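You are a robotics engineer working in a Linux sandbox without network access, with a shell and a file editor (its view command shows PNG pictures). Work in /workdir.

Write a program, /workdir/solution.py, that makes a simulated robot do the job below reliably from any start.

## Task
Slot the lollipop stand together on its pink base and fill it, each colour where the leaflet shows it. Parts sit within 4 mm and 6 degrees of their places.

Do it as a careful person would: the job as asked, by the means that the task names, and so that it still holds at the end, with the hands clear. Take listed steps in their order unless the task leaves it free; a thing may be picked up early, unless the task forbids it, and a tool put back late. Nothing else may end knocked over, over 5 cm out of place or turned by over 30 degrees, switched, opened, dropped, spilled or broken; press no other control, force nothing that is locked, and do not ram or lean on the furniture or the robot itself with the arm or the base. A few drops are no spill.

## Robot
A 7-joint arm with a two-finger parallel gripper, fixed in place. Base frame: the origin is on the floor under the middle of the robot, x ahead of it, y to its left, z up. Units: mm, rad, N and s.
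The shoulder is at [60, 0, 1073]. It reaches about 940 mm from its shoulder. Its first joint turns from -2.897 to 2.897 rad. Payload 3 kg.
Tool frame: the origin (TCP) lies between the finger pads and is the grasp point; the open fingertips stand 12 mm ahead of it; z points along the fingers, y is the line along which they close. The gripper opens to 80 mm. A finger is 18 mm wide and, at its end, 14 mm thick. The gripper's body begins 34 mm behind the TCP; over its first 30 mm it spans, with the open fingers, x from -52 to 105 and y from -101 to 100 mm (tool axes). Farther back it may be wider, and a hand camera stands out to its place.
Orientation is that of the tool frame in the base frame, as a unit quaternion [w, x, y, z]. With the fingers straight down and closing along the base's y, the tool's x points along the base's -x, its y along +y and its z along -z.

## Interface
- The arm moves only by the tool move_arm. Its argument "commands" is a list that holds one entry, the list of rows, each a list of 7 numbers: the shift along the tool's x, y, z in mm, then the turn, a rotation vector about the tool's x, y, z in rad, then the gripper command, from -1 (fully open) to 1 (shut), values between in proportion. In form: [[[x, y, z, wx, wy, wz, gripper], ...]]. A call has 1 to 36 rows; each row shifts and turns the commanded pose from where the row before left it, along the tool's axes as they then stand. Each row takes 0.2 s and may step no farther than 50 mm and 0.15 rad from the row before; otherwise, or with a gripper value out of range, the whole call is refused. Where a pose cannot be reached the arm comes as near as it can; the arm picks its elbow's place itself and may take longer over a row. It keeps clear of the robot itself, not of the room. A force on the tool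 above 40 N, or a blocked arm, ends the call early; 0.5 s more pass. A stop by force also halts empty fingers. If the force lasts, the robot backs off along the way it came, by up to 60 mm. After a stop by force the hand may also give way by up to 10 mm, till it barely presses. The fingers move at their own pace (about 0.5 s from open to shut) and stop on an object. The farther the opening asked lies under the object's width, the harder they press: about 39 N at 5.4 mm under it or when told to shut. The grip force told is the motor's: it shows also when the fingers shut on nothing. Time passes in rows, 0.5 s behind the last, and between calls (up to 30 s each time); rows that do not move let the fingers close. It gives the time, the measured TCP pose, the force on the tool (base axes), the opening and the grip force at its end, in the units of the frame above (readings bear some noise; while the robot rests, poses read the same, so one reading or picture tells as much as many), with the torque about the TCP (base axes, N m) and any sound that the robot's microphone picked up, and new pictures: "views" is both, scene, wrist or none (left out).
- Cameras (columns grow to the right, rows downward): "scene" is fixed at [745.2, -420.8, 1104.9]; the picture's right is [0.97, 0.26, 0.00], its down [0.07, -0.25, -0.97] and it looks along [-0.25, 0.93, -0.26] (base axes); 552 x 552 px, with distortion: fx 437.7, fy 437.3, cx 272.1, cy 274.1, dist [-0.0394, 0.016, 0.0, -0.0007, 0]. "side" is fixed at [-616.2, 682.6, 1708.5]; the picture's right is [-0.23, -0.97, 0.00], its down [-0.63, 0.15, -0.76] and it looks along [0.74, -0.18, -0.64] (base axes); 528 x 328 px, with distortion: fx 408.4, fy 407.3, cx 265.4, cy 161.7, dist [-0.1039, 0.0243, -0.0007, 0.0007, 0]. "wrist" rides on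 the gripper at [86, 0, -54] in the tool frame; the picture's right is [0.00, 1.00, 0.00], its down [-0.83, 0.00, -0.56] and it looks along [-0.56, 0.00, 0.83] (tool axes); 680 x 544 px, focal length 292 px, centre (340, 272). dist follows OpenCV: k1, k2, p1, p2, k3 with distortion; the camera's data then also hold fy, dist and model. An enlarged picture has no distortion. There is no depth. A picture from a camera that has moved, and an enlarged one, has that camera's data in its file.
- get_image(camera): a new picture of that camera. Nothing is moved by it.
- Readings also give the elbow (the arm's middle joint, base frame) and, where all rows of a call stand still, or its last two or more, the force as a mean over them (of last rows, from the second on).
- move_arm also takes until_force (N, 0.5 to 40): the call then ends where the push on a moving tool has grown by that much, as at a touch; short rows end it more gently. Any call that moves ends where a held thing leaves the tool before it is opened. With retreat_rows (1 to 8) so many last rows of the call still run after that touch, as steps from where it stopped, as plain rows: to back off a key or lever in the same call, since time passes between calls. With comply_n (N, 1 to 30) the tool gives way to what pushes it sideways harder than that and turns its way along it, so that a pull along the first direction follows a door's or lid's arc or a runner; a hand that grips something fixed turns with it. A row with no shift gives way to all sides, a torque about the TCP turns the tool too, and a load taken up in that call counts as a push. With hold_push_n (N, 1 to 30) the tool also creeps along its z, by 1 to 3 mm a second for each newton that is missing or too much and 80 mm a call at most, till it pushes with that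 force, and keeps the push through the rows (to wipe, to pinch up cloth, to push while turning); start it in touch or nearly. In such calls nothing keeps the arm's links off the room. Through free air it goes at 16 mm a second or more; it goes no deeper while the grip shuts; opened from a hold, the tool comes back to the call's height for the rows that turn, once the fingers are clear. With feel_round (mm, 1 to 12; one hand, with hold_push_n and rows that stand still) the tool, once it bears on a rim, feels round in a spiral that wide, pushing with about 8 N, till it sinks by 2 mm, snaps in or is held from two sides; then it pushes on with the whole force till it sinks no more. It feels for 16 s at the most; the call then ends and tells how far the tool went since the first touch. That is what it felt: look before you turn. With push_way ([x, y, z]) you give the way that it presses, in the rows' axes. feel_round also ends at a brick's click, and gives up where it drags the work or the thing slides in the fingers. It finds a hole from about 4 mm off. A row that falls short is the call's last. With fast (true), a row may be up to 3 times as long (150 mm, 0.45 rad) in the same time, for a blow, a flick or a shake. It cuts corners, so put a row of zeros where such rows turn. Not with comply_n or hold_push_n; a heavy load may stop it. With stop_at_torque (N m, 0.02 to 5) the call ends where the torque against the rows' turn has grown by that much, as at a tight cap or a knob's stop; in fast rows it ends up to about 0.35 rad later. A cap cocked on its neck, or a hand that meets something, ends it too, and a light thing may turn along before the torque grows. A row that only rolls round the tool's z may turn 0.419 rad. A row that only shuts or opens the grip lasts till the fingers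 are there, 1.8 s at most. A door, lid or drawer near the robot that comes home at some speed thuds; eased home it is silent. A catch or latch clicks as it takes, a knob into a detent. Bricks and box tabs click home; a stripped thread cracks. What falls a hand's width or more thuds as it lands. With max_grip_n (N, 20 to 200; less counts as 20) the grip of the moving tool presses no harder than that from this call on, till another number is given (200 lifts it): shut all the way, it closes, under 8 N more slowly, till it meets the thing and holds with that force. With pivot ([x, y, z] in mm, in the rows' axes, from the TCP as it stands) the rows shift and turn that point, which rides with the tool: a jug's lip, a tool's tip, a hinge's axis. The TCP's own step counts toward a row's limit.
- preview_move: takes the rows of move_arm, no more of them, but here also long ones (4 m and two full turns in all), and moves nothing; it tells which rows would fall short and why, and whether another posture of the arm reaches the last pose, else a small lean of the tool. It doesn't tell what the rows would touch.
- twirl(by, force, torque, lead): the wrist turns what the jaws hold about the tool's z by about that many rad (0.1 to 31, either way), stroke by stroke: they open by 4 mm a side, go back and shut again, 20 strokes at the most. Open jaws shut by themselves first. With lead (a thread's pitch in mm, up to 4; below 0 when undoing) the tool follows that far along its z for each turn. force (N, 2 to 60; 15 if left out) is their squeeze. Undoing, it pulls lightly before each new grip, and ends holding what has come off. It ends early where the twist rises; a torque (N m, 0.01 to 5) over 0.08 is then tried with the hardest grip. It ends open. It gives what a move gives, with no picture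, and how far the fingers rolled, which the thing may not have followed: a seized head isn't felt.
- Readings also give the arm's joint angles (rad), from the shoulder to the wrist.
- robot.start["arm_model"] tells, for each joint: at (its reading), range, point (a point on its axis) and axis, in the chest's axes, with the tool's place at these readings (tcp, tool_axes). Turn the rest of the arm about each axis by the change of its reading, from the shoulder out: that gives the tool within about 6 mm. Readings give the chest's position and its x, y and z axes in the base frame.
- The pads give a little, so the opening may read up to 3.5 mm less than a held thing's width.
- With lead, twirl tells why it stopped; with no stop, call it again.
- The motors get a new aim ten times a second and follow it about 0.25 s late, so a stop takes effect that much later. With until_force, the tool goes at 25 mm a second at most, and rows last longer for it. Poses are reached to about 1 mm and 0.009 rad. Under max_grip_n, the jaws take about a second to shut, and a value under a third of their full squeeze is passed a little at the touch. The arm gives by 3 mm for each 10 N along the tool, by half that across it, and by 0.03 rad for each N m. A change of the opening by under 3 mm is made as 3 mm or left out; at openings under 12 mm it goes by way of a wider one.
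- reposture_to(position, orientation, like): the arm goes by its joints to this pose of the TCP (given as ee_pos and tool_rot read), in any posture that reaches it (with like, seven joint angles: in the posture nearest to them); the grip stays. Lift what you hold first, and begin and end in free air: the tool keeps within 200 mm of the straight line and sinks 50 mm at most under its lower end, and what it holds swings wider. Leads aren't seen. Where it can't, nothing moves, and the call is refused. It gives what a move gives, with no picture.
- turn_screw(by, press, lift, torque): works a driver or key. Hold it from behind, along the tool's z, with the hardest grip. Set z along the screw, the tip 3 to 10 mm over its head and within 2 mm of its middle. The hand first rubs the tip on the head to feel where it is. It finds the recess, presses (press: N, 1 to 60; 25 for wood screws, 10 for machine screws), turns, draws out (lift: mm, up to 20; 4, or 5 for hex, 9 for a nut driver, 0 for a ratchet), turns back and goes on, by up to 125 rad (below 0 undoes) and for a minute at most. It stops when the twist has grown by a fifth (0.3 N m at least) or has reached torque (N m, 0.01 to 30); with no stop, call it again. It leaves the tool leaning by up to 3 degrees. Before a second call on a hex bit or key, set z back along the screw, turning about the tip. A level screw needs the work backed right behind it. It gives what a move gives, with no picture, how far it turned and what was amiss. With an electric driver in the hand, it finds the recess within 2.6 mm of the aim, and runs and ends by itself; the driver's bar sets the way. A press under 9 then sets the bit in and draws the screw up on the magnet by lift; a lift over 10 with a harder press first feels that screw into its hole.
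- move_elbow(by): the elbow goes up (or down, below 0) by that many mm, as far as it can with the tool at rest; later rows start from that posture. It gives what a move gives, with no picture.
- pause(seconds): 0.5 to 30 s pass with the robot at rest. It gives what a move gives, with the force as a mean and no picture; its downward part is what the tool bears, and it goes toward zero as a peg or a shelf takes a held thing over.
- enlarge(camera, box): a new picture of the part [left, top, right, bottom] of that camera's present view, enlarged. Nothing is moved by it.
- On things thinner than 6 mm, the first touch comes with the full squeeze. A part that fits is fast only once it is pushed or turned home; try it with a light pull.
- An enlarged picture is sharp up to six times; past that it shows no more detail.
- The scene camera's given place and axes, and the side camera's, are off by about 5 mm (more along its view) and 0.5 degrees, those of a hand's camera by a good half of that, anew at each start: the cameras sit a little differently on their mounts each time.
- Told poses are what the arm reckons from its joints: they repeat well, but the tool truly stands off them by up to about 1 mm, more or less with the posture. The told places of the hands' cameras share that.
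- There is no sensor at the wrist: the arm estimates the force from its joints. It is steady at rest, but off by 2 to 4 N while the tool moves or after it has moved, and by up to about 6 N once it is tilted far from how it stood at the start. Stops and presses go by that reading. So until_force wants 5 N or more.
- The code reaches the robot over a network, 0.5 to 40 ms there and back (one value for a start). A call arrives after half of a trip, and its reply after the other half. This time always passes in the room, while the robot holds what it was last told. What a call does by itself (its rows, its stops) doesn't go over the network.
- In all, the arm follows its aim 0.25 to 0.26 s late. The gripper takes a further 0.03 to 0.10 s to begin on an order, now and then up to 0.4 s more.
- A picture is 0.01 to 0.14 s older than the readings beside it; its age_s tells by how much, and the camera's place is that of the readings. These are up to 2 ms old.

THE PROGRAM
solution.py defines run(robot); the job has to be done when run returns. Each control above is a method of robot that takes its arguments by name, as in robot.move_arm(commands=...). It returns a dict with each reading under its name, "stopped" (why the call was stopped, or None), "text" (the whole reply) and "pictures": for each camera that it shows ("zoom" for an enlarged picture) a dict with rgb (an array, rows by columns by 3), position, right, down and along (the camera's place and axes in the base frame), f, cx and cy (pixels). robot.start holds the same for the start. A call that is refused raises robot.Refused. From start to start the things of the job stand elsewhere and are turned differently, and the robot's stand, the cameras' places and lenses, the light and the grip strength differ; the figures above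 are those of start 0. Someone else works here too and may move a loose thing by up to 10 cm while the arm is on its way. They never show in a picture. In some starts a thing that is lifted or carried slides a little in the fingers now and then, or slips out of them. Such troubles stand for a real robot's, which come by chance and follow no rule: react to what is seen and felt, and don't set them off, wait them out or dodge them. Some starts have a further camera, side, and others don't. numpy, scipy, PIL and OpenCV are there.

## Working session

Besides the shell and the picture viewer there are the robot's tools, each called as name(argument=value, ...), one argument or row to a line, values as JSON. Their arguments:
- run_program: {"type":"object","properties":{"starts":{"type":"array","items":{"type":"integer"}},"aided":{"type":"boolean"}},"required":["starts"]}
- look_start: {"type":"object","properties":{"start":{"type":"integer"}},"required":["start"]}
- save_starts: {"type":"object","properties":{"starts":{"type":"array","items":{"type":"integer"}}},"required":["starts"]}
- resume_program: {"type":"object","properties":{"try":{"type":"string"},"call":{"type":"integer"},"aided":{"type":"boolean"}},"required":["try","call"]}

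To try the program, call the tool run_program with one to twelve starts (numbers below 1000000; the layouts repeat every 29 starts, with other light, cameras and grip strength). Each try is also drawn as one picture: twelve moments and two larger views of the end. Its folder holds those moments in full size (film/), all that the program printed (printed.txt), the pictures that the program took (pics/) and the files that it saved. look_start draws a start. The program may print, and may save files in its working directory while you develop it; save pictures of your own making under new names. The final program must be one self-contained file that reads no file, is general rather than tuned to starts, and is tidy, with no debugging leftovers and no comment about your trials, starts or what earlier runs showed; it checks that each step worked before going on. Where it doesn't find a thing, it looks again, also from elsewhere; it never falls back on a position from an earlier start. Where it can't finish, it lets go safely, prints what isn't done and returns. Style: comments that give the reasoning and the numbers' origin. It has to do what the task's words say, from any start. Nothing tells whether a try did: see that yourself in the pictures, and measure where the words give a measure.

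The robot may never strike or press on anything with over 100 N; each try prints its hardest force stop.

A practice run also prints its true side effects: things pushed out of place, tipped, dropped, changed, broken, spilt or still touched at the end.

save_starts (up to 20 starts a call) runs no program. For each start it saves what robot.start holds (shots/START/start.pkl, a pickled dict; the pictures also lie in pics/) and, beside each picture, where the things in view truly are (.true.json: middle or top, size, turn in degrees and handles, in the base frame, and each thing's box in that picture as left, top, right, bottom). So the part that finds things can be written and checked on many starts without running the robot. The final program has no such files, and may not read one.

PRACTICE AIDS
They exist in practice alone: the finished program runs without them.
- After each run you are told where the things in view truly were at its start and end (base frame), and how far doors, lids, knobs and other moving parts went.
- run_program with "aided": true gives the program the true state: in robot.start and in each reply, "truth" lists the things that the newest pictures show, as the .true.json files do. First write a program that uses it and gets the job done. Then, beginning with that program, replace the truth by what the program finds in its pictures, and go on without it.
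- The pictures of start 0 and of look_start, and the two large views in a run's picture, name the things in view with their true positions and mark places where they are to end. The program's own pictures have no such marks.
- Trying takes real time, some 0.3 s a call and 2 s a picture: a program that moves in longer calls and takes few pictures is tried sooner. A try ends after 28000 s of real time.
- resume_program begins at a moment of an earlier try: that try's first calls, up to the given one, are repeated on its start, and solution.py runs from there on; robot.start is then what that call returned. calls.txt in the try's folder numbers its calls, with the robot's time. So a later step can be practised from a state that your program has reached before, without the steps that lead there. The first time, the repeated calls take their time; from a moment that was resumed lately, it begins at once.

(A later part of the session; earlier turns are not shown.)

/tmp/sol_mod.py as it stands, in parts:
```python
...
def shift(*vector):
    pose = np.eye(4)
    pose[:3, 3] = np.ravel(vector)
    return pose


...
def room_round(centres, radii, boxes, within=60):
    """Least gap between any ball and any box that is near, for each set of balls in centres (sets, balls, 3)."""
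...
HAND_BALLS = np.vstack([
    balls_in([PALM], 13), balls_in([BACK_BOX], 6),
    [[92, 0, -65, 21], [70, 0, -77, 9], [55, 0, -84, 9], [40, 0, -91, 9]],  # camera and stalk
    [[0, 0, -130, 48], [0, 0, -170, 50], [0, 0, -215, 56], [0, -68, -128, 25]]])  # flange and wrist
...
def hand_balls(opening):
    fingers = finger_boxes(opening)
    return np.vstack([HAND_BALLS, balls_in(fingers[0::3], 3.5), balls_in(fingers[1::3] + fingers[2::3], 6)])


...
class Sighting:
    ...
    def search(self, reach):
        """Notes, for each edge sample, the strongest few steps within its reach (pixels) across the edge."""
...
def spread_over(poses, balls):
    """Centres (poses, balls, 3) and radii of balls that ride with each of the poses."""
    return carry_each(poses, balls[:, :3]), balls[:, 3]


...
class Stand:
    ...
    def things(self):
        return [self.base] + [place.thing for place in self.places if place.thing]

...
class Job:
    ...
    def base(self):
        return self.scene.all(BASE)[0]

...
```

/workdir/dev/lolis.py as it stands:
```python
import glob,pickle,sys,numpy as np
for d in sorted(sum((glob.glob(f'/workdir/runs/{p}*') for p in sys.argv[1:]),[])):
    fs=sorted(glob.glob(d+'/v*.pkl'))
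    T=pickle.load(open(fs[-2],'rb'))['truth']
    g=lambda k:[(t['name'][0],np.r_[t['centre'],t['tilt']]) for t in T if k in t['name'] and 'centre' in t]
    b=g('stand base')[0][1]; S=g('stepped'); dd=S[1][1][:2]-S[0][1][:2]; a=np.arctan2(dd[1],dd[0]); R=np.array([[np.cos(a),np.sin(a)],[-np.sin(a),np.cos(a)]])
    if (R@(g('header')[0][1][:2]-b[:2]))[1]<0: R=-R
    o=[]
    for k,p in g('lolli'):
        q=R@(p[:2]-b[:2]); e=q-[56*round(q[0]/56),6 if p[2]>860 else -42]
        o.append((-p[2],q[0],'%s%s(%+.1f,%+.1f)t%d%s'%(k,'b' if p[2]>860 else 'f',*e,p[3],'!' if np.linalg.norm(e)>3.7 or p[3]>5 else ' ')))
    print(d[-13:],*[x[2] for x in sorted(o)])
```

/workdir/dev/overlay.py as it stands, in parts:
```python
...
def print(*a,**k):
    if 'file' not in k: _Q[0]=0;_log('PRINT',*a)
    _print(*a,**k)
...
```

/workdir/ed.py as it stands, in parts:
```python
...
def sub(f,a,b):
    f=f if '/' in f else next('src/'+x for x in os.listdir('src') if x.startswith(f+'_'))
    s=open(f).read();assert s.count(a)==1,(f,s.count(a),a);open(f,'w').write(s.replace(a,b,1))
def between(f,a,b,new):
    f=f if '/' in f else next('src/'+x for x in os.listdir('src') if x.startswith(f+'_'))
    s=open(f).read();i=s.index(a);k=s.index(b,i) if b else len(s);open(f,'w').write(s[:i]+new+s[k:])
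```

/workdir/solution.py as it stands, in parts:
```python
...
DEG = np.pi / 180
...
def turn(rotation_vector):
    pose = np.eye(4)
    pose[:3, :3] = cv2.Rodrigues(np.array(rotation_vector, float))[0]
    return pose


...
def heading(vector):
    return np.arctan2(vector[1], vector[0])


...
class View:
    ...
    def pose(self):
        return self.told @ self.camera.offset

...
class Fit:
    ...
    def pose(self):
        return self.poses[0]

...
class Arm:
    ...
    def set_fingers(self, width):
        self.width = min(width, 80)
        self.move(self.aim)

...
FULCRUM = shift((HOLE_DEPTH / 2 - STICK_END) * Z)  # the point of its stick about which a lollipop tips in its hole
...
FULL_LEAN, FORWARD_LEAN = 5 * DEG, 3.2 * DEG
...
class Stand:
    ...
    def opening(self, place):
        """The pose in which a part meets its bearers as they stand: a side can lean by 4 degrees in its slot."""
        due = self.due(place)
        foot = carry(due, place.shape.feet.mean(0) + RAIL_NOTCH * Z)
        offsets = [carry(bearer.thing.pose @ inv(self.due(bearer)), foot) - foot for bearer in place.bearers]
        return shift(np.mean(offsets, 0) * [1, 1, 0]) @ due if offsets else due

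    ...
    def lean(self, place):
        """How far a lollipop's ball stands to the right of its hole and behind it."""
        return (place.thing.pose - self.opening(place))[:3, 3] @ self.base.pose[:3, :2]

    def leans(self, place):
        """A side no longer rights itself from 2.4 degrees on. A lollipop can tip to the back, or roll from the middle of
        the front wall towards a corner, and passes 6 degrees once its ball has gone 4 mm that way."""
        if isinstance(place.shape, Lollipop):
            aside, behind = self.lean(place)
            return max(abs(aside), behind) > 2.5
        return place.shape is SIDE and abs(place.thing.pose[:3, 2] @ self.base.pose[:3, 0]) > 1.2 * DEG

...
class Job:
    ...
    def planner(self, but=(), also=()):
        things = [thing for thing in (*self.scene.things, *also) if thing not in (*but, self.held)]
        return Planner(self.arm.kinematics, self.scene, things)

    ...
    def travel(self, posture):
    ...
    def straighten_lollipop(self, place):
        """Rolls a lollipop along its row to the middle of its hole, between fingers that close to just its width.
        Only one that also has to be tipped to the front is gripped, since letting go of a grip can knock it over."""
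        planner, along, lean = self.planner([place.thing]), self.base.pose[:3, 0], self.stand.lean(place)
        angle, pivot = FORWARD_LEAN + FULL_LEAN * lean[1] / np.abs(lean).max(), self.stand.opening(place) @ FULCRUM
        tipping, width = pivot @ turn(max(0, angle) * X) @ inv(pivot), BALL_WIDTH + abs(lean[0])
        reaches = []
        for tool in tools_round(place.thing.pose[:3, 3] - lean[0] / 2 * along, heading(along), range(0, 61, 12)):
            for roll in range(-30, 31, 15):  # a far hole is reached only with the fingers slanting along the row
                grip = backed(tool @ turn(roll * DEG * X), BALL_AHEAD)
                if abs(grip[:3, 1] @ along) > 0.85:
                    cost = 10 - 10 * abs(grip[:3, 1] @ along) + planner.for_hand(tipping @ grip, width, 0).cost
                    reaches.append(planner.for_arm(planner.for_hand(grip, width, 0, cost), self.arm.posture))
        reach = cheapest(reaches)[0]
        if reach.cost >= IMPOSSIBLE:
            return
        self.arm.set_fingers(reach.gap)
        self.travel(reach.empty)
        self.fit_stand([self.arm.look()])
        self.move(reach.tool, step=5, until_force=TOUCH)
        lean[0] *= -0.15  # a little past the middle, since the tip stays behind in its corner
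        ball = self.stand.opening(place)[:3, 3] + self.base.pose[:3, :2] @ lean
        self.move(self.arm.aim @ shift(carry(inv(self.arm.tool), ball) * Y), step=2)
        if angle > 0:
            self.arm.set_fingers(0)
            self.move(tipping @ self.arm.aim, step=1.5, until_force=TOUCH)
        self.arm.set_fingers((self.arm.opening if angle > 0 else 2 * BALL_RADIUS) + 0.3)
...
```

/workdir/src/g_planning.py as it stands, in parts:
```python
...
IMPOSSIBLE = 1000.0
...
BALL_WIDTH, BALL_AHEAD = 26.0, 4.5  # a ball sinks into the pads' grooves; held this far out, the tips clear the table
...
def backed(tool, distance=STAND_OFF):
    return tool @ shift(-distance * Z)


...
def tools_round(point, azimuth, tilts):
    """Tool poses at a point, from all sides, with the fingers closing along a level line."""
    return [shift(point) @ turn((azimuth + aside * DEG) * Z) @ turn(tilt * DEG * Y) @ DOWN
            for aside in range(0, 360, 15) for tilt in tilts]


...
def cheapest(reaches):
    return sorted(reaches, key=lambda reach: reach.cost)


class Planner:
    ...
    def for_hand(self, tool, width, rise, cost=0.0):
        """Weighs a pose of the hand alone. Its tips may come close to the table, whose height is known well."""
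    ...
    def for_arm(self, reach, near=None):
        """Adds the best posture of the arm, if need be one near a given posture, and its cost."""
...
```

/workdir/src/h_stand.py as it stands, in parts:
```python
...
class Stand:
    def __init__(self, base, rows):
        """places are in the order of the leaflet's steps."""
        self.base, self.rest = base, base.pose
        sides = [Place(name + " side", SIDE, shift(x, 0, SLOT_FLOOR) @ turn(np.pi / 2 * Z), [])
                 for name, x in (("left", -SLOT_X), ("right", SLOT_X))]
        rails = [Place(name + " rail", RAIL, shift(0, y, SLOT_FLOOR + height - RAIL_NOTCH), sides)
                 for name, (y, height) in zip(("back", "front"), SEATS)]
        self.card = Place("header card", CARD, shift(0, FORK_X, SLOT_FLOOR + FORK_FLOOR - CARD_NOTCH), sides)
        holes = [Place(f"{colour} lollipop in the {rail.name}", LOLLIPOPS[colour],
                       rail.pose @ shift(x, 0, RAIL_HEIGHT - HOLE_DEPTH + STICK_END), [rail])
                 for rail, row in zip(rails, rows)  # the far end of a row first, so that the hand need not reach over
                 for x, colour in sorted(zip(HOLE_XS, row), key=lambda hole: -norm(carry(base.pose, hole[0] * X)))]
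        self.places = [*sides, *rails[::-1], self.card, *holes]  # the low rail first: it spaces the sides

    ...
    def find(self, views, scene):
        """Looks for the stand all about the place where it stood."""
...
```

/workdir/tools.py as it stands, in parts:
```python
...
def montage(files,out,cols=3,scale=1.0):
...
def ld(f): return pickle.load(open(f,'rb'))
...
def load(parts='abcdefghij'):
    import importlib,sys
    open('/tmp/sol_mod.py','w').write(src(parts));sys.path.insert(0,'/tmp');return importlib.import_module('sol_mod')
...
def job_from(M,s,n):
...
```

```bash
cd /workdir; python3 dev/lolis.py 065; grep -hE "TOUCH(UP|ED)|PRINT|REFUSED|stopped in" runs/065_*/log.txt | sed 's/lollipop in the //' | cut -c1-120; grep -B7 "no clear way" runs/065_start5041/log.txt | cut -c1-200
```

```text
065_start5027 gb(+0.2,-1.8)t5  rb(-0.6,-1.0)t5  yb(-0.1,-1.7)t5  rf(+1.0,-1.9)t5  yf(+0.9,-1.9)t5  gf(-0.6,-1.8)t5 
065_start5035 gb(-1.0,-2.7)t5  rb(+0.0,-3.0)t5  yb(-1.0,-3.3)t5  rf(-1.2,-2.7)t5  yf(-2.2,-2.0)t5  gf(-1.2,-2.3)t5 
065_start5041 gb(+1.3,-2.0)t5  rb(+0.5,-1.0)t4  yb(+1.1,-1.5)t5  rf(+0.5,-2.1)t5  yf(+0.4,-1.9)t5  gf(+0.3,-1.6)t5 
065_start5044 gb(+0.2,-2.2)t5  rb(+2.0,-2.0)t5  yb(+0.2,-2.0)t5  rf(+1.7,-2.2)t5  yf(+1.3,-2.4)t5  gf(+1.5,-3.4)t5 
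   85 c41     ! move_arm stopped in row 24: TOUCH {} [-0.9, -0.2, -0.6] 26.2
  124 c65     ! move_arm stopped in row 23: TOUCH {} [-0.6, -1.2, 0.8] 25.6
  170 c95     ! move_arm stopped in row 14: TOUCH {} [1.2, 0.5, 0.8] 32.3
  201 c119    ! move_arm stopped in row 14: TOUCH {} [-0.6, -1.4, -0.1] 32.5
  258 c158    ! move_arm stopped in row 14: TOUCH {} [0.2, -0.3, 0.4] 29.6
  319 c192    ! move_arm stopped in row 14: TOUCH {} [1.7, -2.2, -1.5] 29.6
  361 c221    ! move_arm stopped in row 25: TOUCH {} [1.4, -1.8, -0.3] 2.5
  407 c258    ! move_arm stopped in row 15: TOUCH {} [1.2, -2.2, 1.2] 25.2
  448 c296    ! move_arm stopped in row 14: TOUCH {} [2.5, -1.1, 0.9] 25.2
  488 c333    ! move_arm stopped in row 14: TOUCH {} [2.8, -0.4, 1.0] 25.2
  528 c369    ! move_arm stopped in row 15: TOUCH {} [2.5, -0.6, 0.8] 25.6
  570 c406    ! move_arm stopped in row 14: TOUCH {} [2.5, -2.4, 1.8] 25.2
  615 c446    ! move_arm stopped in row 15: TOUCH {} [1.5, -0.5, 0.8] 25.2
  622 c454 TOUCHUP red back rail [-0.   4.7] (5,)
  644 c467 TOUCHED [ 0.1 -6.1] (5,)
  644 c467 TOUCHUP green back rail [0.1 4.9] (5,)
  661 c478 TOUCHED [-0.3 -5.5] (4,)
  661 c478 TOUCHUP green front rail [3.  2.9] (7,)
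  678 c489 TOUCHED [ 0.8 -5. ] (5,)
  678 c489 TOUCHUP yellow front rail [-0.3  2.9] (5,)
  696 c500 TOUCHED [-0.1 -4.4] (5,)
  696 c500 TOUCHUP red front rail [1.1 6.2] (5,)
  713 c511 TOUCHED [ 0.  -5.3] (5,)
  729 c522 TOUCHUP yellow back rail [ 2.7 -6.4] (5,)
  755 c535 TOUCHED [-0.3 -6.4] (5,)
  769 c545 PRINT t 769.1 calls 545 pics 166 cpu 114
  110 c54     ! move_arm stopped in row 24: TOUCH {} [-1.3, 0.1, 1.2] 25.9
  155 c84     ! move_arm stopped in row 14: TOUCH {} [0.2, 1.4, -0.5] 32.6
  198 c114    ! move_arm stopped in row 13: TOUCH {} [-0.9, 1.0, 0.6] 32.6
  252 c153    ! move_arm stopped in row 13: TOUCH {} [1.0, 0.0, -0.2] 30.0
  297 c187    ! move_arm stopped in row 13: TOUCH {} [-0.2, -0.1, 0.2] 30.0
  336 c219    ! move_arm stopped in row 24: TOUCH {} [-1.2, 0.4, -0.8] 2.6
  388 c259    ! move_arm stopped in row 14: TOUCH {} [0.5, 1.6, -1.9] 25.4
  435 c299    ! move_arm stopped in row 14: TOUCH {} [0.7, 1.8, -0.7] 25.4
  487 c339    ! move_arm stopped in row 14: TOUCH {} [-1.4, 1.4, -1.5] 25.4
  534 c377    ! move_arm stopped in row 13: TOUCH {} [0.5, 0.5, -1.4] 25.9
  586 c418    ! move_arm stopped in row 15: TOUCH {} [0.5, 0.7, -1.2] 25.2
  647 c459    ! move_arm stopped in row 15: TOUCH {} [-0.3, 1.7, -1.8] 25.4
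  654 c467 TOUCHUP green back rail [-0.4  4.1] (6,)
  679 c481 TOUCHED [ 0.2 -6.3] (5,)
  679 c481 TOUCHUP red back rail [0.4 3.9] (5,)
  698 c493 TOUCHED [ 0.1 -6.3] (5,)
  698 c493 TOUCHUP yellow back rail [-0.2  4. ] (6,)
  717 c505 TOUCHED [ 0.6 -6. ] (5,)
  717 c505 TOUCHUP red front rail [-1.4  4. ] (5,)
  735 c516 TOUCHED [-0.6 -4.8] (5,)
  735 c516 TOUCHUP green front rail [-0.7  5.1] (5,)
  753 c527 TOUCHED [-0.2 -5. ] (5,)
  753 c527 TOUCHUP yellow front rail [0.6 2.6] (5,)
  771 c538 TOUCHED [-1.1 -5. ] (5,)
  794 c550 TOUCHUP red back rail [-3.  -5.7] (6,)
  814 c561 TOUCHED [-0.5 -3.5] (5,)
  835 c572 PRINT t 835.1 calls 572 pics 167 cpu 122
   90 c44     ! move_arm stopped in row 23: TOUCH {} [-1.8, 1.5, -0.2] 25.3
  133 c73     ! move_arm stopped in row 12: TOUCH {} [-2.9, 1.4, 1.6] 32.5
  170 c100    ! move_arm stopped in row 11: TOUCH {} [-3.6, 0.0, 3.4] 32.5
  209 c128    ! move_arm stopped in row 13: TOUCH {} [-0.6, -0.2, 0.6] 29.8
  258 c161    ! move_arm stopped in row 13: TOUCH {} [-1.2, 2.2, 0.7] 29.8
  309 c192    ! move_arm stopped in row 24: TOUCH {} [-2.6, 0.8, 2.2] 2.6
  350 c227    ! move_arm stopped in row 14: TOUCH {} [-0.4, 3.5, 1.3] 25.3
  399 c266    ! move_arm stopped in row 13: TOUCH {} [-2.1, 2.0, 3.5] 25.3
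  450 c307    ! move_arm stopped in row 14: TOUCH {} [0.2, 2.7, 1.9] 25.8
  498 c348    ! move_arm stopped in row 14: TOUCH {} [0.2, 3.4, 0.3] 25.3
  544 c379 REFUSED reposture_to it found no way there; nothing moved
  564 c393    ! move_arm stopped in row 13: TOUCH {} [-2.2, 0.5, 3.1] 25.3
  573 c402 PRINT Trying again: there is no clear way
  648 c440    ! move_arm stopped in row 24: TOUCH {} [0.1, 2.7, 2.1] 25.3
  671 c457 PRINT Trying again: there is no clear way
  680 c463    ! move_arm stopped in row 22: TOUCH {} [-0.5, 0.3, 2.3] 25.3
  725 c493 PRINT Trying again: there is no clear way
  734 c499    ! move_arm stopped in row 22: TOUCH {} [-2.4, -0.3, 2.7] 25.3
  802 c546    ! move_arm stopped in row 13: TOUCH {} [-2.0, 1.0, 3.0] 25.3
  808 c554 TOUCHUP yellow back rail [-1.9  3.6] (7,)
  835 c569 TOUCHED [ 0.6 -5. ] (5,)
  835 c569 TOUCHUP red back rail [0.  4.6] (5,)
  859 c584 TOUCHED [-0.8 -5.7] (5,)
  859 c584 TOUCHUP green back rail [-0.1  3.7] (7,)
  878 c595 TOUCHED [-0.5 -6.5] (5,)
  878 c595 TOUCHUP green front rail [-6.1  3.1] (5,)
  896 c606 TOUCHED [ 2.3 -6.2] (5,)
  896 c606 TOUCHUP yellow front rail [0.3 3.3] (7,)
  919 c620 TOUCHED [ 1.5 -3.7] (5,)
  919 c620 TOUCHUP red front rail [-1.   4.9] (5,)
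  938 c632 TOUCHED [ 1.5 -4.8] (5,)
  975 c653 TOUCHUP red back rail [-5.6 -5.2] (7,)
 1004 c666 TOUCHED [-2.3 -4. ] (5,)
 1044 c686 TOUCHUP yellow back rail [-5.2 -5.4] (7,)
 1068 c699 TOUCHED [ 0.6 -7.6] (5,)
 1068 c699 TOUCHUP red back rail [-5.8 -4.5] (7,)
 1082 c708 TOUCHED [ 0.9 -5.7] (4,)
 1082 c708 TOUCHUP green back rail [-6.5 -6.3] (7,)
 1095 c717 TOUCHED [ 2.  -8.5] (5,)
 1175 c760 PRINT t 1174.7 calls 760 pics 204 cpu 136
   89 c46     ! move_arm stopped in row 23: TOUCH {} [-1.6, 0.3, 1.4] 25.2
  127 c71     ! move_arm stopped in row 23: TOUCH {} [-0.8, 0.5, 0.4] 25.2
  168 c99     ! move_arm stopped in row 22: TOUCH {} [-1.1, -0.8, 0.9] 25.2
  217 c129    ! move_arm stopped in row 14: TOUCH {} [-0.9, -1.0, 0.6] 32.8
  250 c156    ! move_arm stopped in row 14: TOUCH {} [-2.1, -0.8, 0.1] 32.8
  290 c184    ! move_arm stopped in row 14: TOUCH {} [-0.5, -0.2, 1.7] 29.9
  333 c214    ! move_arm stopped in row 14: TOUCH {} [-1.2, -0.5, 0.4] 29.9
  373 c242    ! move_arm stopped in row 24: TOUCH {} [1.0, 0.7, 1.2] 2.6
  422 c280    ! move_arm stopped in row 14: TOUCH {} [-0.6, -0.6, 1.4] 25.5
  471 c317    ! move_arm stopped in row 15: TOUCH {} [-2.0, -1.3, 2.1] 25.5
  521 c359    ! move_arm stopped in row 14: TOUCH {} [0.1, -0.9, 1.7] 25.5
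  567 c398    ! move_arm stopped in row 15: TOUCH {} [-0.9, -1.2, 1.0] 25.2
  614 c437    ! move_arm stopped in row 14: TOUCH {} [-1.8, -1.5, 0.9] 25.8
  630 c451 PRINT Trying again: the red lollipop is not where it was
  694 c496    ! move_arm stopped in row 14: TOUCH {} [-0.5, -1.9, 2.4] 26.1
  701 c504 TOUCHUP yellow back rail [-5.7 -7.1] (6,)
  721 c516 TOUCHED [ 0.8 -5.2] (5,)
  721 c516 TOUCHUP red back rail [0.5 4. ] (5,)
  740 c527 TOUCHED [ 0.4 -5.2] (4,)
  740 c527 TOUCHUP green back rail [0.2 4.3] (6,)
  756 c538 TOUCHED [ 0.9 -5.1] (5,)
  756 c538 TOUCHUP green front rail [-4.8 -6.1] (7,)
  772 c547 TOUCHED [ 1.6 -5.6] (5,)
  772 c547 TOUCHUP red front rail [0.5 4.8] (5,)
  790 c558 TOUCHED [ 0.5 -5.1] (5,)
  804 c567 TOUCHUP green back rail [ 4.9 -5.6] (6,)
  828 c578 TOUCHED [ 0.7 -5.5] (5,)
  828 c578 TOUCHUP red back rail [ 2.5 -5.4] (5,)
  842 c587 TOUCHED [-0.1 -5.1] (5,)
  842 c587 TOUCHUP yellow front rail [0.8 5.7] (5,)
  860 c598 TOUCHED [ 0.3 -4.9] (5,)
  873 c607 PRINT t 873.2 calls 607 pics 183 cpu 137
  564 c396     held yellow v 125 sup 0.87 first 0.87/2 slid [-0.1 -0.4 -0. ] [-0.1  0.   0.1] err [0.8 0.1 0.9] 1 op 25.3
  564 c396     stand v [123] share 0.94 n 465 d [-1.6  2.7  0.3] l[-0.3 -0.  -0. ]t0 r[ 0.2 -0.1 -0. ]t0 f[-0.5  0.   0. ]t0 b[-0.4  0.   0.4]t0
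  564 c396   lower [1.1 0.3 1.8] F [-1.8 -1.3  3.1]
  566 c397 RELEASE [-3.8 -1.9  3.3]
  571 c401     stand v [126] share 0.95 n 747 d [-1.8  3.1  0.8] l[-0.1 -0.2 -0. ]t0 r[ 0.3 -0.2 -0. ]t0 f[-0.3 -0.3 -0.1]t0 b[0.2 0.3 0.2]t0
  571 c401     fit yellow 1 v [126] sup 0.87 col 0.87 n 63 d [ 0.1 -0.3 -0.1] [ 0.2  0.4 -0. ] err [1.1 0.5 1.8] 5
  571 c401 TAKE red lollipop [600.4  45.9 754.9] cost 4.2 gap 33 rise 50 z [-3.3  3.1 -8.9] cpu 76
  573 c402 PRINT Trying again: there is no clear way
--
  654 c444 TAKE red lollipop [572.4  46.2 753. ] cost 1.5 gap 40 rise 50 z [ 2.4 -3.9 -8.9] cpu 84
  664 c449     fit red lo 1 v [136] sup 0.85 col 0.99 n 72 d [ 0.5 -3.2  1.3] [-0.7 -0.4 -0.1] err [ 0.5 -1.6  1.2] 81
  664 c449     fit red lo 1 v [136] sup 0.85 col 0.99 n 72 d [ 0.1 -0.1  0.5] [-0.5 -0.3 -0. ] err [ 0.5 -1.7  1.3] 81
  666 c451     fit red lo 1 v [137] sup 0.74 col 0.98 n 72 d [0.3 0.1 0.4] [-0.  -0.  -0.1] err [ 0.8 -1.5  1.8] 81
  666 c451     fit red lo 1 v [137] sup 0.74 col 0.98 n 72 d [ 0.1 -0.1  0.8] [-0.2 -0.1  0. ] err [ 0.8 -1.6  1.7] 81
  671 c457     held red lo v 140 sup 0.60 first 1.00/2 slid [ 1.2 -0.  -0.4] [ 0. -1. -0.] err [ 0.8 -2.7  1. ] 81 op 25.3
  671 c457 SEAT red lollipop in the front rail
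  671 c457 PRINT Trying again: there is no clear way
--
  718 c485     fit red lo 1 v [147] sup 0.87 col 0.98 n 72 d [ 0.  -0.1  0.1] [-0.4 -0.3 -0. ] err [ 0.3 -2.5  1. ] 81
  720 c487     fit red lo 1 v [148] sup 0.74 col 0.97 n 72 d [ 0.1 -0.2  0.6] [-0.2 -0.1 -0.1] err [ 0.5 -2.6  1.5] 81
  720 c487     fit red lo 1 v [148] sup 0.70 col 0.97 n 72 d [ 0.1 -0.1  0.6] [-0.3 -0.2  0. ] err [ 0.5 -2.7  1.5] 81
  720 c487     fit red lo 1 v [148] sup 0.72 col 0.97 n 72 d [ 0.1 -0.2  0.6] [-0.4 -0.2 -0.1] err [ 0.5 -2.6  1.5] 81
  720 c487     fit red lo 1 v [148] sup 0.70 col 0.97 n 72 d [ 0.1 -0.2  0.6] [-0.3 -0.2  0. ] err [ 0.5 -2.7  1.5] 81
  725 c493     held red lo v 151 sup 0.60 first 0.95/2 slid [ 0.4  0.  -0.6] [ 0.1 -0.4 -0.2] err [ 0.  -2.8  1. ] 81 op 25.3
  725 c493 SEAT red lollipop in the front rail
  725 c493 PRINT Trying again: there is no clear way
```

```bash
cd /workdir && for r in 045 046 057 058 061; do grep -c TOUCHUP runs/${r}_*/log.txt | cut -d: -f2 | tr '\n' ' '; done; echo; cat > dev/series.py <<'E'
import glob,pickle,sys,re,numpy as np
d=sys.argv[1]
times={}
for l in open(d+'/log.txt'):
    m=re.match(r'\s*(\d+) c\d+.* v \[?([\d, ]+)',l)
    if m:
        for n in re.findall(r'\d+',m.group(2)): times.setdefault(int(n),int(m.group(1)))
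ev=[(int(l.split()[0]),' '.join(l.replace('lollipop in the ','').split()[2:5])) for l in open(d+'/log.txt') if re.search('TOUCHUP|SEAT|INSPECT|RELEASE',l)]
fs=sorted(glob.glob(d+'/v*.pkl')); B=[t[1] for t in pickle.load(open(fs[-1],'rb'))['things'] if t[0]=='base'][0]
last=None;t0=0
for f in fs:
    D=pickle.load(open(f,'rb')); row={}
    for t in D['truth']:
        if 'lolli' in t['name'] and t['centre'][2] in(881,836):
            q=(t['centre']-B[:3,3])@B[:3,:3]
            if abs(q[0])<70 and abs(q[1])<60: row[(t['centre'][2]<860,round(q[0]/56))]='%+.1f/%d'%(q[0]-56*round(q[0]/56),t['tilt'])
    s=' '.join(row.get((a,b),'   .  ') for a in(False,True) for b in(-1,0,1))
    t=times.get(int(f[-7:-4]),t0)
    if row and s!=last: print(t,s,[e[:3]+e[e.find(' '):][:2]+e.split()[-1][0] if e[0] in 'TS' else e[:3] for tt,e in ev if t0<=tt<t and t0]); last=s;t0=t
E
python3 dev/series.py runs/064_start5043; echo; python3 dev/series.py runs/065_start5041 | tail -22
```

```text
2 2 1 3 2 3 2 4 0 2 3 0 2 2 2 2 3 0 3 2 0 3 3 1 
349    .      .   -0.1/0    .      .      .   []
355    .      .   -0.6/5    .      .      .   ['REL']
396    .   +0.4/0 -0.6/5    .      .      .   ['SEA rb']
403    .   -0.4/5 -1.5/5    .      .      .   ['REL']
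445 -0.2/1 -0.4/5 -1.5/5    .      .      .   ['SEA gb']
452 -1.5/5 -1.2/5 -1.5/5    .      .      .   ['REL']
493 -2.1/5 -2.6/6 -3.7/7    .      .   +0.5/0 ['SEA gf']
493 -2.9/5 -2.6/6 -3.7/7    .      .   +0.5/0 []
500 -2.9/6 -3.2/6 -3.7/7    .      .   -0.8/5 ['REL']
541 -1.5/6 -2.6/6 -2.9/7    .   +0.8/0 +0.6/5 ['SEA yf']
547 -2.9/6 -3.2/7 -3.7/7    .   -0.6/5 -0.3/5 ['REL']
586 -2.1/6 -2.6/7 -2.9/7 +0.5/1 +0.3/5 +0.6/5 ['SEA rf']
593 -2.9/6 -4.0/7 -3.7/7 -0.0/5 -0.6/5 -0.3/5 ['REL']
638 -2.9/6 -4.0/7 -0.1/5 -0.0/5 -0.6/5 -0.3/5 ['INS', 'TOU yb']
651 -2.9/6 +0.4/5 -0.1/5 -0.0/5 -0.6/5 -0.3/5 ['TOU rb']
664 -0.7/5 +0.4/5 -0.1/5 -0.0/5 -0.6/5 -0.3/5 ['TOU gb']

406    .   -1.8/5 -4.0/5    .      .      .   ['REL']
450 -1.6/1 -1.8/5 -4.0/6    .      .      .   ['SEA gb']
457 -1.0/5 -1.8/5 -4.0/6    .      .      .   ['REL']
498 -1.7/5 -1.8/5 -4.0/6    .      .   -2.4/1 ['SEA gf']
505 -1.7/5 -1.1/5 -4.0/6    .      .   -5.3/6 ['REL']
557 -1.7/5 -1.1/5 -4.0/6    .      .   -5.3/5 ['SEA yf']
564 -2.4/5 -1.1/5 -4.7/6    .   -1.6/1 -5.9/5 []
571 -3.9/6 -0.4/5 -4.7/6    .   -1.7/5 -5.9/5 ['REL']
802 -3.9/6 -0.4/5 -4.7/6 -2.3/1 -1.1/5 -5.3/5 ['REL', 'SEA rf', 'REL', 'SEA rf', 'REL', 'SEA rf']
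802 -3.9/6 -0.4/5 -4.7/7 -2.3/1 -1.1/5 -5.3/5 []
808 -5.3/7 -0.4/5 -4.7/7 -1.7/5 +0.3/5 -5.3/5 ['REL']
835 -5.3/7 +0.3/5 -0.9/5 -2.4/5 +1.8/7 -5.3/5 ['TOU yb']
859 -5.3/7 -2.2/5 -0.2/5 -2.4/5 +1.8/7 -5.3/5 ['TOU rb']
878 -1.4/5 -2.2/5 -0.9/5 -2.4/5 +1.8/7 -5.3/5 ['TOU gb']
896 -2.1/5 -4.4/7 -0.9/5 -2.4/5 +1.8/7 -0.8/5 ['TOU gf']
919 -2.1/5 -4.4/7 -0.9/5 -2.4/5 -0.1/5 -0.8/5 ['TOU yf']
938 -2.1/5 -4.4/7 -0.9/5 +0.0/5 -0.1/5 -0.8/5 ['TOU rf']
1004 +0.7/7 +2.0/5 +2.7/5 +1.5/5 +1.4/5 +0.6/5 ['INS', 'TOU rb']
1044 -4.9/7 -5.0/6 -5.1/7 -1.4/5 -1.5/5 -1.6/5 ['INS']
1068 -4.9/7 -5.0/7 -0.9/5 -1.4/5 -1.5/5 -1.6/5 ['TOU yb']
1082 -4.9/7 -1.5/4 -0.9/5 -1.4/5 -1.5/5 -1.6/5 ['TOU rb']
1095 -0.7/5 -1.5/4 -0.9/5 -1.4/5 -1.5/5 -1.6/5 ['TOU gb']
```

```bash
cd /workdir && awk '$1>=938 && $1<=1050' runs/065_start5041/log.txt | grep -v "fit \(yel\|gre\)" | cut -c1-210; python3 - <<'E'
import sys; sys.path.insert(0,'/workdir')
from tools import *
import cv2
np.set_printoptions(precision=1,suppress=True,linewidth=200)
d='/workdir/runs/065_start5041'
ims=[]
for n in range(181,190):
    D=ld(f'{d}/v{n:03d}.pkl'); B=[t[1] for t in D['things'] if t[0]=='base'][0]
    T=np.linalg.inv(B)@D['tool']
    print(n,T[:3,3],T[:3,2],T[:3,1],[(t['name'][:2],t['centre'],t['tilt']) for t in D['truth'] if t['name'][:4] in('head','stan')])
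E
```

```text
  938 c632     stand v [184] share 0.98 n 893 d [-1.1  2.7 -0.2] l[-0.1  0.1 -0. ]t0 r[ 0.   0.1 -0. ]t0 f[0.3 0.3 0.1]t0 b[ 0.2  0.8 -0. ]t0
  938 c632     fit red lo 1 v [184] sup 0.15 col 0.87 n 40 d [-2.   2.4 -0.5] [-2.4 -2.   0.2] err [3.1 9.5 0.4] 5
  938 c632     fit red lo 1 v [184] sup 0.94 col 1.00 n 40 d [ 1.6  0.3 -1.8] [-0.2  1.5  0.1] err [ 2.8  1.8 -3.2] 5
  938 c632     fit red lo 1 v [184] sup 0.94 col 1.00 n 40 d [-1.3  1.6 -1.8] [-1.5 -1.3 -0.1] err [ 2.   2.1 -3.2] 5
  938 c632     fit red lo 1 v [184] sup 1.00 col 1.00 n 40 d [-4.2  0.6 -2.2] [-0.5 -4.2 -0.3] err [ 1.3  1.9 -3.6] 5
  938 c632     fit red lo 1 v [184] sup 0.17 col 0.65 n 40 d [-0.6  2.6  1.5] [-2.6 -0.7  0.3] err [6.8 7.  0.1] 5
  938 c632     fit red lo 1 v [184] sup 0.26 col 0.54 n 40 d [-1.2  1.5  2. ] [-1.3 -1.3  0.2] err [5.1 8.4 0.6] 5
  938 c632     fit red lo 1 v [184] sup 0.34 col 0.58 n 40 d [0.5 1.6 1.2] [-1.4  0.4 -0. ] err [ 4.5  9.7 -0.3] 5
  938 c632     fit red lo 1 v [184] sup 0.12 col 0.86 n 40 d [-4.  -0.7  1.3] [ 0.8 -3.7  0.4] err [-3.6  6.  -0.2] 5
  938 c632     fit red lo 1 v [184] sup 0.94 col 1.00 n 40 d [ 2.7 -2.6 -2.2] [2.7 2.5 0.3] err [ 3.1  1.  -3.6] 5
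  938 c632 TOUCHED [ 1.5 -4.8] (5,)
  938 c632 INSPECT
  944 c635    repost rise 20 [-8.3  5.7  8.7  0.6 -0.2  4.5 -2.6] [ -3.   -2.4  11.   25.9 -19.2   2.8   1.3]
  949 c638    reposted False [ 0.5  0.2 -0.5  0.1  0.1  0.2 -0.2]
  975 c653     stand v [185, 186, 187] share 0.97 n 3325 d [ 0.1  0.3 -0.7] l[-0.3  0.  -0. ]t0 r[ 0.2 -0.1  0. ]t0 f[0.1 0.2 0. ]t0 b[ 0.1  0.4 -0. ]t0
  975 c653     fit card 1 v [185, 186, 187] sup 0.88 col 0.69 n 630 d [-0.2  0.5 -2.5] [-0.5 -0.2 -0.1] err [ 1.  -1.4 -1.4] 0
  975 c653     fit red lo 1 v [185, 186, 187] sup 0.68 col 0.90 n 131 d [-1.2  1.8  4.3] [-3.2 -2.1 -0.1] err [-1.3 -3.  -1.8] 7
  975 c653     fit red lo 1 v [185, 186, 187] sup 0.88 col 0.88 n 131 d [-0.7  3.7  0.4] [-2.4 -2.1 -0.3] err [ 0.7 -0.7 -1.5] 7
  975 c653     fit red lo 1 v [185, 186, 187] sup 0.88 col 0.88 n 133 d [-3.1  5.4  0.4] [-3.4 -5.4 -0.5] err [ 0.3 -0.  -1.5] 7
  975 c653     fit red lo 1 v [185, 186, 187] sup 0.38 col 0.90 n 123 d [-3.6 -2.8 -6.5] [ 2.7 -1.6 -0.3] err [ 3.3 -8.5 -8.5] 7
  975 c653     fit red lo 1 v [185, 186, 187] sup 0.29 col 0.67 n 128 d [-1.6  2.7 -1.2] [-3.1  1.4  0.3] err [ 7.2  0.9 -3.1] 7
  975 c653     fit red lo 1 v [185, 186, 187] sup 0.36 col 0.78 n 130 d [-1.9  2.   1.6] [-1.2 -0.2  0.1] err [ 5.6  2.5 -0.3] 7
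  975 c653     fit red lo 1 v [185, 186, 187] sup 0.47 col 0.81 n 133 d [-0.3  0.5 -0.2] [ 1.5 -1.1  0.1] err [ 4.3  1.8 -2.1] 7
  975 c653     fit red lo 1 v [185, 186, 187] sup 0.89 col 0.90 n 131 d [-0.1 -1.4  0.5] [ 4.  -3.4  0.6] err [ 1.2 -1.6 -1.4] 7
  975 c653     fit red lo 1 v [185, 186, 187] sup 0.90 col 0.88 n 131 d [0.5 0.9 0.5] [ 0.6 -1.3  0.1] err [ 1.1 -1.3 -1.4] 7
  975 c653     fit red lo 1 v [185, 186, 187] sup 0.79 col 0.93 n 131 d [0.6 0.7 2.4] [ 1.8 -2.7 -0.2] err [ 0.3 -0.2 -1.8] 5
  975 c653 TOUCHUP red lollipop in the back rail [-5.6 -5.2] (7,)
  995 c660     stand v [188] share 0.97 n 921 d [-2.1  2.5 -0.3] l[-0.1  0.2 -0. ]t0 r[ 0.2 -0.1 -0. ]t0 f[0.1 0.2 0. ]t0 b[0.3 0.6 0. ]t0
 1004 c666     stand v [189] share 0.95 n 891 d [-2.1  2.4 -0.2] l[ 4.1  0.3 -0.1]t4 r[ 4.3  0.  -0.2]t4 f[2.1 0.3 0. ]t0 b[0.4 0.4 0. ]t0
 1004 c666     fit red lo 1 v [189] sup 0.39 col 0.84 n 46 d [ 3.4 -0.6  1.1] [ 2.6 -0.   0.1] err [-1.3  3.8 -0.1] 5
 1004 c666     fit red lo 1 v [189] sup 0.72 col 0.92 n 42 d [ 0.8  0.9 -1.7] [-0.4  1.   0. ] err [-0.3  3.9 -3. ] 5
 1004 c666     fit red lo 1 v [189] sup 0.75 col 0.89 n 40 d [-1.9  2.1 -1.8] [-2.  -2.  -0.2] err [-1.   4.2 -3.2] 5
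 1004 c666     fit red lo 1 v [189] sup 0.68 col 0.93 n 40 d [-4.8  0.9 -1.4] [-0.8 -4.8 -0.3] err [-1.7  3.7 -2.8] 5
 1004 c666     fit red lo 1 v [189] sup 0.38 col 0.66 n 46 d [-1.   2.5 -0.9] [-2.5 -2.6  0.3] err [ 3.8  8.4 -2.3] 5
 1004 c666     fit red lo 1 v [189] sup 0.41 col 0.74 n 48 d [ 1.6  0.1 -2.5] [ 0.1 -3.8  0.3] err [ 5.1  8.2 -3.9] 5
 1004 c666     fit red lo 1 v [189] sup 0.39 col 0.57 n 48 d [ 1.4 -1.2 -3.7] [ 0.6  2.2 -0.2] err [ 3.5  8.1 -5.1] 5
 1004 c666     fit red lo 1 v [189] sup 0.69 col 0.89 n 44 d [ 1.4 -2.7 -5.9] [ 4.3 -1.4  0.4] err [-0.   4.8 -7.3] 5
 1004 c666     fit red lo 1 v [189] sup 0.82 col 0.89 n 44 d [ 1.5 -0.8 -5.6] [0.6 1.4 0.1] err [-0.5  4.7 -7. ] 5
 1004 c666 TOUCHED [-2.3 -4. ] (5,)
 1004 c666 FRAME left side
 1027 c675 INSPECT
 1044 c686     stand v [190, 191, 192] share 0.97 n 3336 d [-0.2  0.3 -0.5] l[-0.2  0.  -0. ]t0 r[ 0.2 -0.1  0. ]t0 f[-0.2  0.1  0. ]t0 b[-0.   0.3  0. ]t0
 1044 c686     fit card 1 v [190, 191, 192] sup 0.89 col 0.70 n 621 d [ 0.4 -0.4 -0.1] [0.2 0.2 0. ] err [ 1.1 -1.5 -1.3] 0
 1044 c686     fit red lo 1 v [190, 191, 192] sup 0.90 col 0.88 n 131 d [-1.5  1.6  5.8] [-0.8 -2.3 -0.1] err [ 1.7 -1.2 -1.5] 6
 1044 c686     fit red lo 1 v [190, 191, 192] sup 0.84 col 0.94 n 131 d [-0.5  0.4  0.1] [ 0.1 -0.3 -0. ] err [ 0.5 -0.6 -1.5] 5
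 1044 c686 TOUCHUP yellow lollipop in the back rail [-5.2 -5.4] (7,)
181 [ -0.1 -75.9 180.9] [-0.   0.6 -0.8] [ 1. -0. -0.] [('st', [485.0, 342.0, 752.0], 0), ('he', [521.0, 375.0, 934.0], 0)]
182 [ -1.2 -94.2 173.7] [-0.   0.7 -0.7] [ 1.  0. -0.] [('st', [485.0, 342.0, 752.0], 0), ('he', [521.0, 375.0, 934.0], 0)]
183 [-56.3 -74.3 180.7] [-0.   0.6 -0.8] [ 1.  0. -0.] [('st', [485.0, 342.0, 752.0], 0), ('he', [521.0, 375.0, 934.0], 0)]
184 [-56.8 -91.6 173.8] [-0.   0.7 -0.7] [ 1.  0. -0.] [('st', [485.0, 342.0, 752.0], 0), ('he', [521.0, 375.0, 934.0], 0)]
185 [-83.6 -10.5 363.5] [-0.2 -0.  -1. ] [-0.1  1.   0. ] [('st', [485.0, 342.0, 752.0], 0), ('he', [521.0, 375.0, 934.0], 0)]
186 [  1.1  13.6 363.6] [-0.  -0.5 -0.9] [-1.   0.1  0. ] [('st', [485.0, 342.0, 752.0], 0), ('he', [521.0, 375.0, 934.0], 0)]
187 [ 81.6 -20.7 363. ] [ 0.2 -0.  -1. ] [-0.2 -1.  -0. ] [('st', [485.0, 342.0, 752.0], 0), ('he', [521.0, 375.0, 934.0], 0)]
188 [  8.7 -43.5 216.7] [-0.2  0.7 -0.7] [ 0.9 -0.2 -0.4] [('st', [485.0, 342.0, 752.0], 0), ('he', [521.0, 375.0, 934.0], 0)]
189 [ 10.2 -45.9 216.2] [-0.2  0.7 -0.7] [ 0.9 -0.2 -0.4] [('st', [485.0, 342.0, 752.0], 0), ('he', [528.0, 368.0, 934.0], 0)]
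```

```bash
cd /workdir && sed -n 656,667p runs/065_start5041/calls.txt; python3 - <<'E'
import sys; sys.path.insert(0,'/workdir')
from tools import *
import cv2
M=load()
from sol_mod import *
np.set_printoptions(precision=2,suppress=True,linewidth=200)
ims=[]
for n in (188,189):
    j,v,D=job_from(M,'065_start5041',n); ims.append(np.ascontiguousarray(v.raw[...,::-1])); print(n,D['opening'],D['posture'],(inv(j.base.pose)@D['tool'])[:3].T)
j,v,D=job_from(M,'065_start5041',188)
for dist in (0,20,40,60):
    tool=D['tool']@shift(dist*Z)
    print(dist,[(t.shape.name[:6],round(float(room_round(*spread_over([tool],HAND_BALLS),t.boxes)[0]),1),round(float(room_round(*spread_over([tool],hand_balls(46)[len(HAND_BALLS):]),t.boxes)[0]),1)) for t in j.stand.things[1:]])
montage(ims,'/workdir/v/m.png',2)
E
```

```text
656 990.4 s move_arm
657 992.0 s reposture_to
658 995.1 s move_arm
659 995.2 s get_image
660 998.8 s move_arm
661 999.7 s move_arm
662 1000.9 s move_arm
663 1001.8 s move_arm
664 1004.1 s move_arm
665 1004.2 s get_image
666 1006.3 s move_arm
667 1008.7 s move_arm
188 45.6 [ 1.06 -0.02 -0.33  2.49  2.07  0.21  1.47] [[  0.41   0.7    0.59]
 [  0.9   -0.18  -0.41]
 [ -0.18   0.69  -0.7 ]
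 [  8.71 -43.51 216.72]]
189 41.6 [ 1.04 -0.02 -0.31  2.49  2.07  0.21  1.47] [[  0.41   0.7    0.59]
 [  0.9   -0.18  -0.4 ]
 [ -0.17   0.69  -0.7 ]
 [ 10.23 -45.9  216.15]]
0 [('side', 126.1, 200.0), ('side', 109.9, 200.0), ('rail', 200.0, 200.0), ('rail', 117.9, 200.0), ('card', 83.1, 71.1), ('yellow', 75.0, 35.7), ('red lo', 85.8, 44.6), ('green ', 94.8, 51.7), ('green ', 75.7, 200.0), ('yellow', 93.2, 200.0), ('red lo', 106.7, 200.0)]
20 [('side', 106.1, 200.0), ('side', 93.0, 200.0), ('rail', 200.0, 200.0), ('rail', 98.3, 200.0), ('card', 63.4, 57.3), ('yellow', 55.4, 20.5), ('red lo', 65.8, 26.9), ('green ', 75.0, 33.3), ('green ', 56.8, 43.1), ('yellow', 73.8, 45.5), ('red lo', 87.7, 70.9)]
40 [('side', 86.1, 101.5), ('side', 77.4, 83.1), ('rail', 101.7, 200.0), ('rail', 78.6, 51.6), ('card', 43.8, 43.5), ('yellow', 36.2, 11.9), ('red lo', 45.9, 12.3), ('green ', 55.4, 16.9), ('green ', 38.6, 37.5), ('yellow', 54.7, 37.9), ('red lo', 69.2, 63.0)]
60 [('side', 66.1, 56.4), ('side', 59.3, 64.2), ('rail', 87.1, 200.0), ('rail', 59.0, 36.4), ('card', 24.2, 29.7), ('yellow', 17.5, 6.9), ('red lo', 26.0, 7.1), ('green ', 35.9, 6.8), ('green ', 21.9, 30.1), ('yellow', 36.3, 36.4), ('red lo', 51.5, 59.6)]
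```

View /workdir/v/m.png

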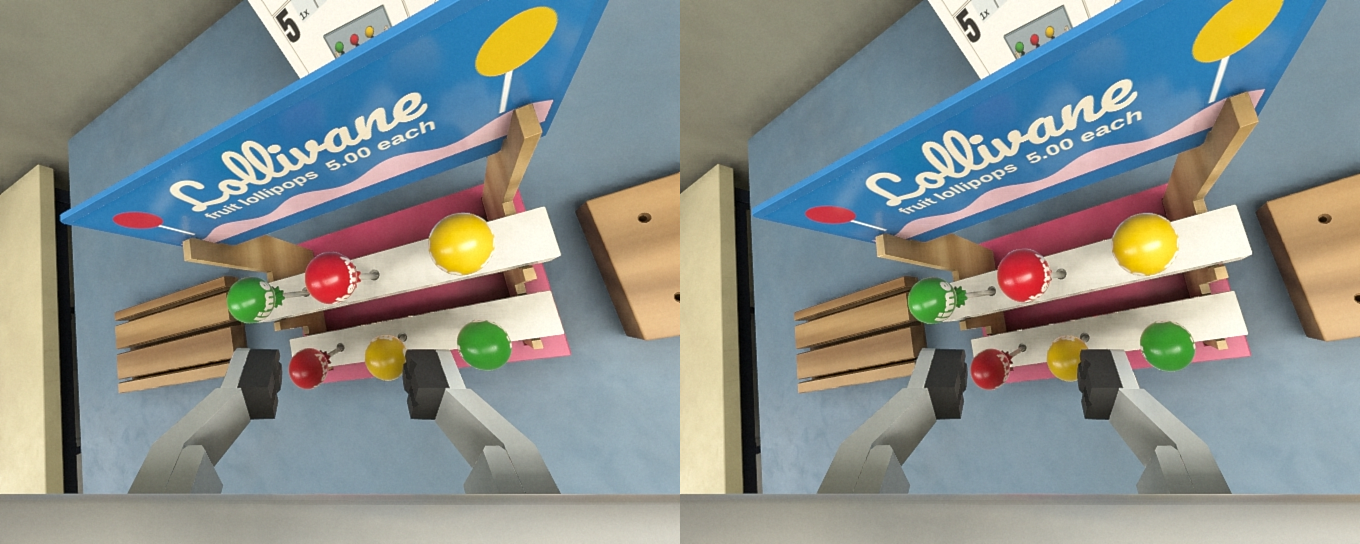

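```bash
cd /workdir && python3 - <<'E'
from ed import *
sub('h','return max(abs(aside), behind) > 2.5','return abs(aside) > 2.5 or behind > 0')
between('i','''        angle, pivot = FORWARD_LEAN''','''        reach = cheapest(reaches)[0]
        if reach.cost >= IMPOSSIBLE:
            return
        self.arm.set_fingers(reach.gap)
        self.travel(reach.empty)
        self.fit_stand''','''        angle = FORWARD_LEAN + FULL_LEAN * lean[1] / max(3, *np.abs(lean))  # a ball 3 mm off has fallen against a wall
        pivot = self.stand.opening(place) @ FULCRUM
        tipping, width, reaches = pivot @ turn(max(0, angle) * X) @ inv(pivot), BALL_WIDTH + abs(lean[0]), []
        for tool in tools_round(place.thing.pose[:3, 3] - lean[0] / 2 * along, heading(along), range(0, 61, 12)):
            for roll in range(-30, 31, 15):  # slanting fingers also press the ball down: a last resort for a far hole
                grip = backed(tool @ turn(roll * DEG * X), BALL_AHEAD)
                askew = 1 - abs(grip[:3, 1] @ along)
                if askew < 0.15:
                    cost = 10 * askew + abs(roll) / 4 + planner.for_hand(tipping @ grip, width, 0).cost
                    reaches.append(planner.for_arm(planner.for_hand(grip, width, 0, cost), self.arm.posture))
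''')
E
./mk.sh final && python3 dev/lint.py; awk 'length>120' solution.py; sed -n '/def for_arm/,/^$/p' src/g_planning.py; ./mk.sh
```

```text
unused {'rim'}
unknown attr set()
long [1450, 1518] lines 2160
# A lollipop ends against a wall of its hole, with its middle 3 mm off. The slanting hand pushes the rails to the back of
        """A side no longer rights itself from 2.4 degrees on. A lollipop can tip to the back, or roll from the middle of
    def for_arm(self, reach, near=None):
        """Adds the best posture of the arm, if need be one near a given posture, and its cost."""
        postures = self.kinematics.postures(reach.tool) if reach.cost < IMPOSSIBLE else []
        if len(postures):
            balls = self.kinematics.arm_balls(postures)[1:]
            costs = self.kinematics.strain(postures) + crowding(self.room(*balls), 8, 45)
            costs += crowding(room_round(*balls, [MAST], within=110), 60, 110)  # the elbow nears it as the hand rises
            if near is not None:  # swinging the wrist over makes for a long carry
                costs += 0.3 * np.abs(postures[:, 4] - near[4])
            for index in np.argsort(costs)[:12:4]:
                empty, laden = (self.kinematics.follow(postures[index], end)
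                                for end in (backed(reach.tool), raised(reach.tool, reach.rise)))
                if costs[index] < IMPOSSIBLE and empty is not None and laden is not None:
                    return reach._replace(cost=reach.cost + costs[index], empty=empty, laden=laden)
        return Reach()
```

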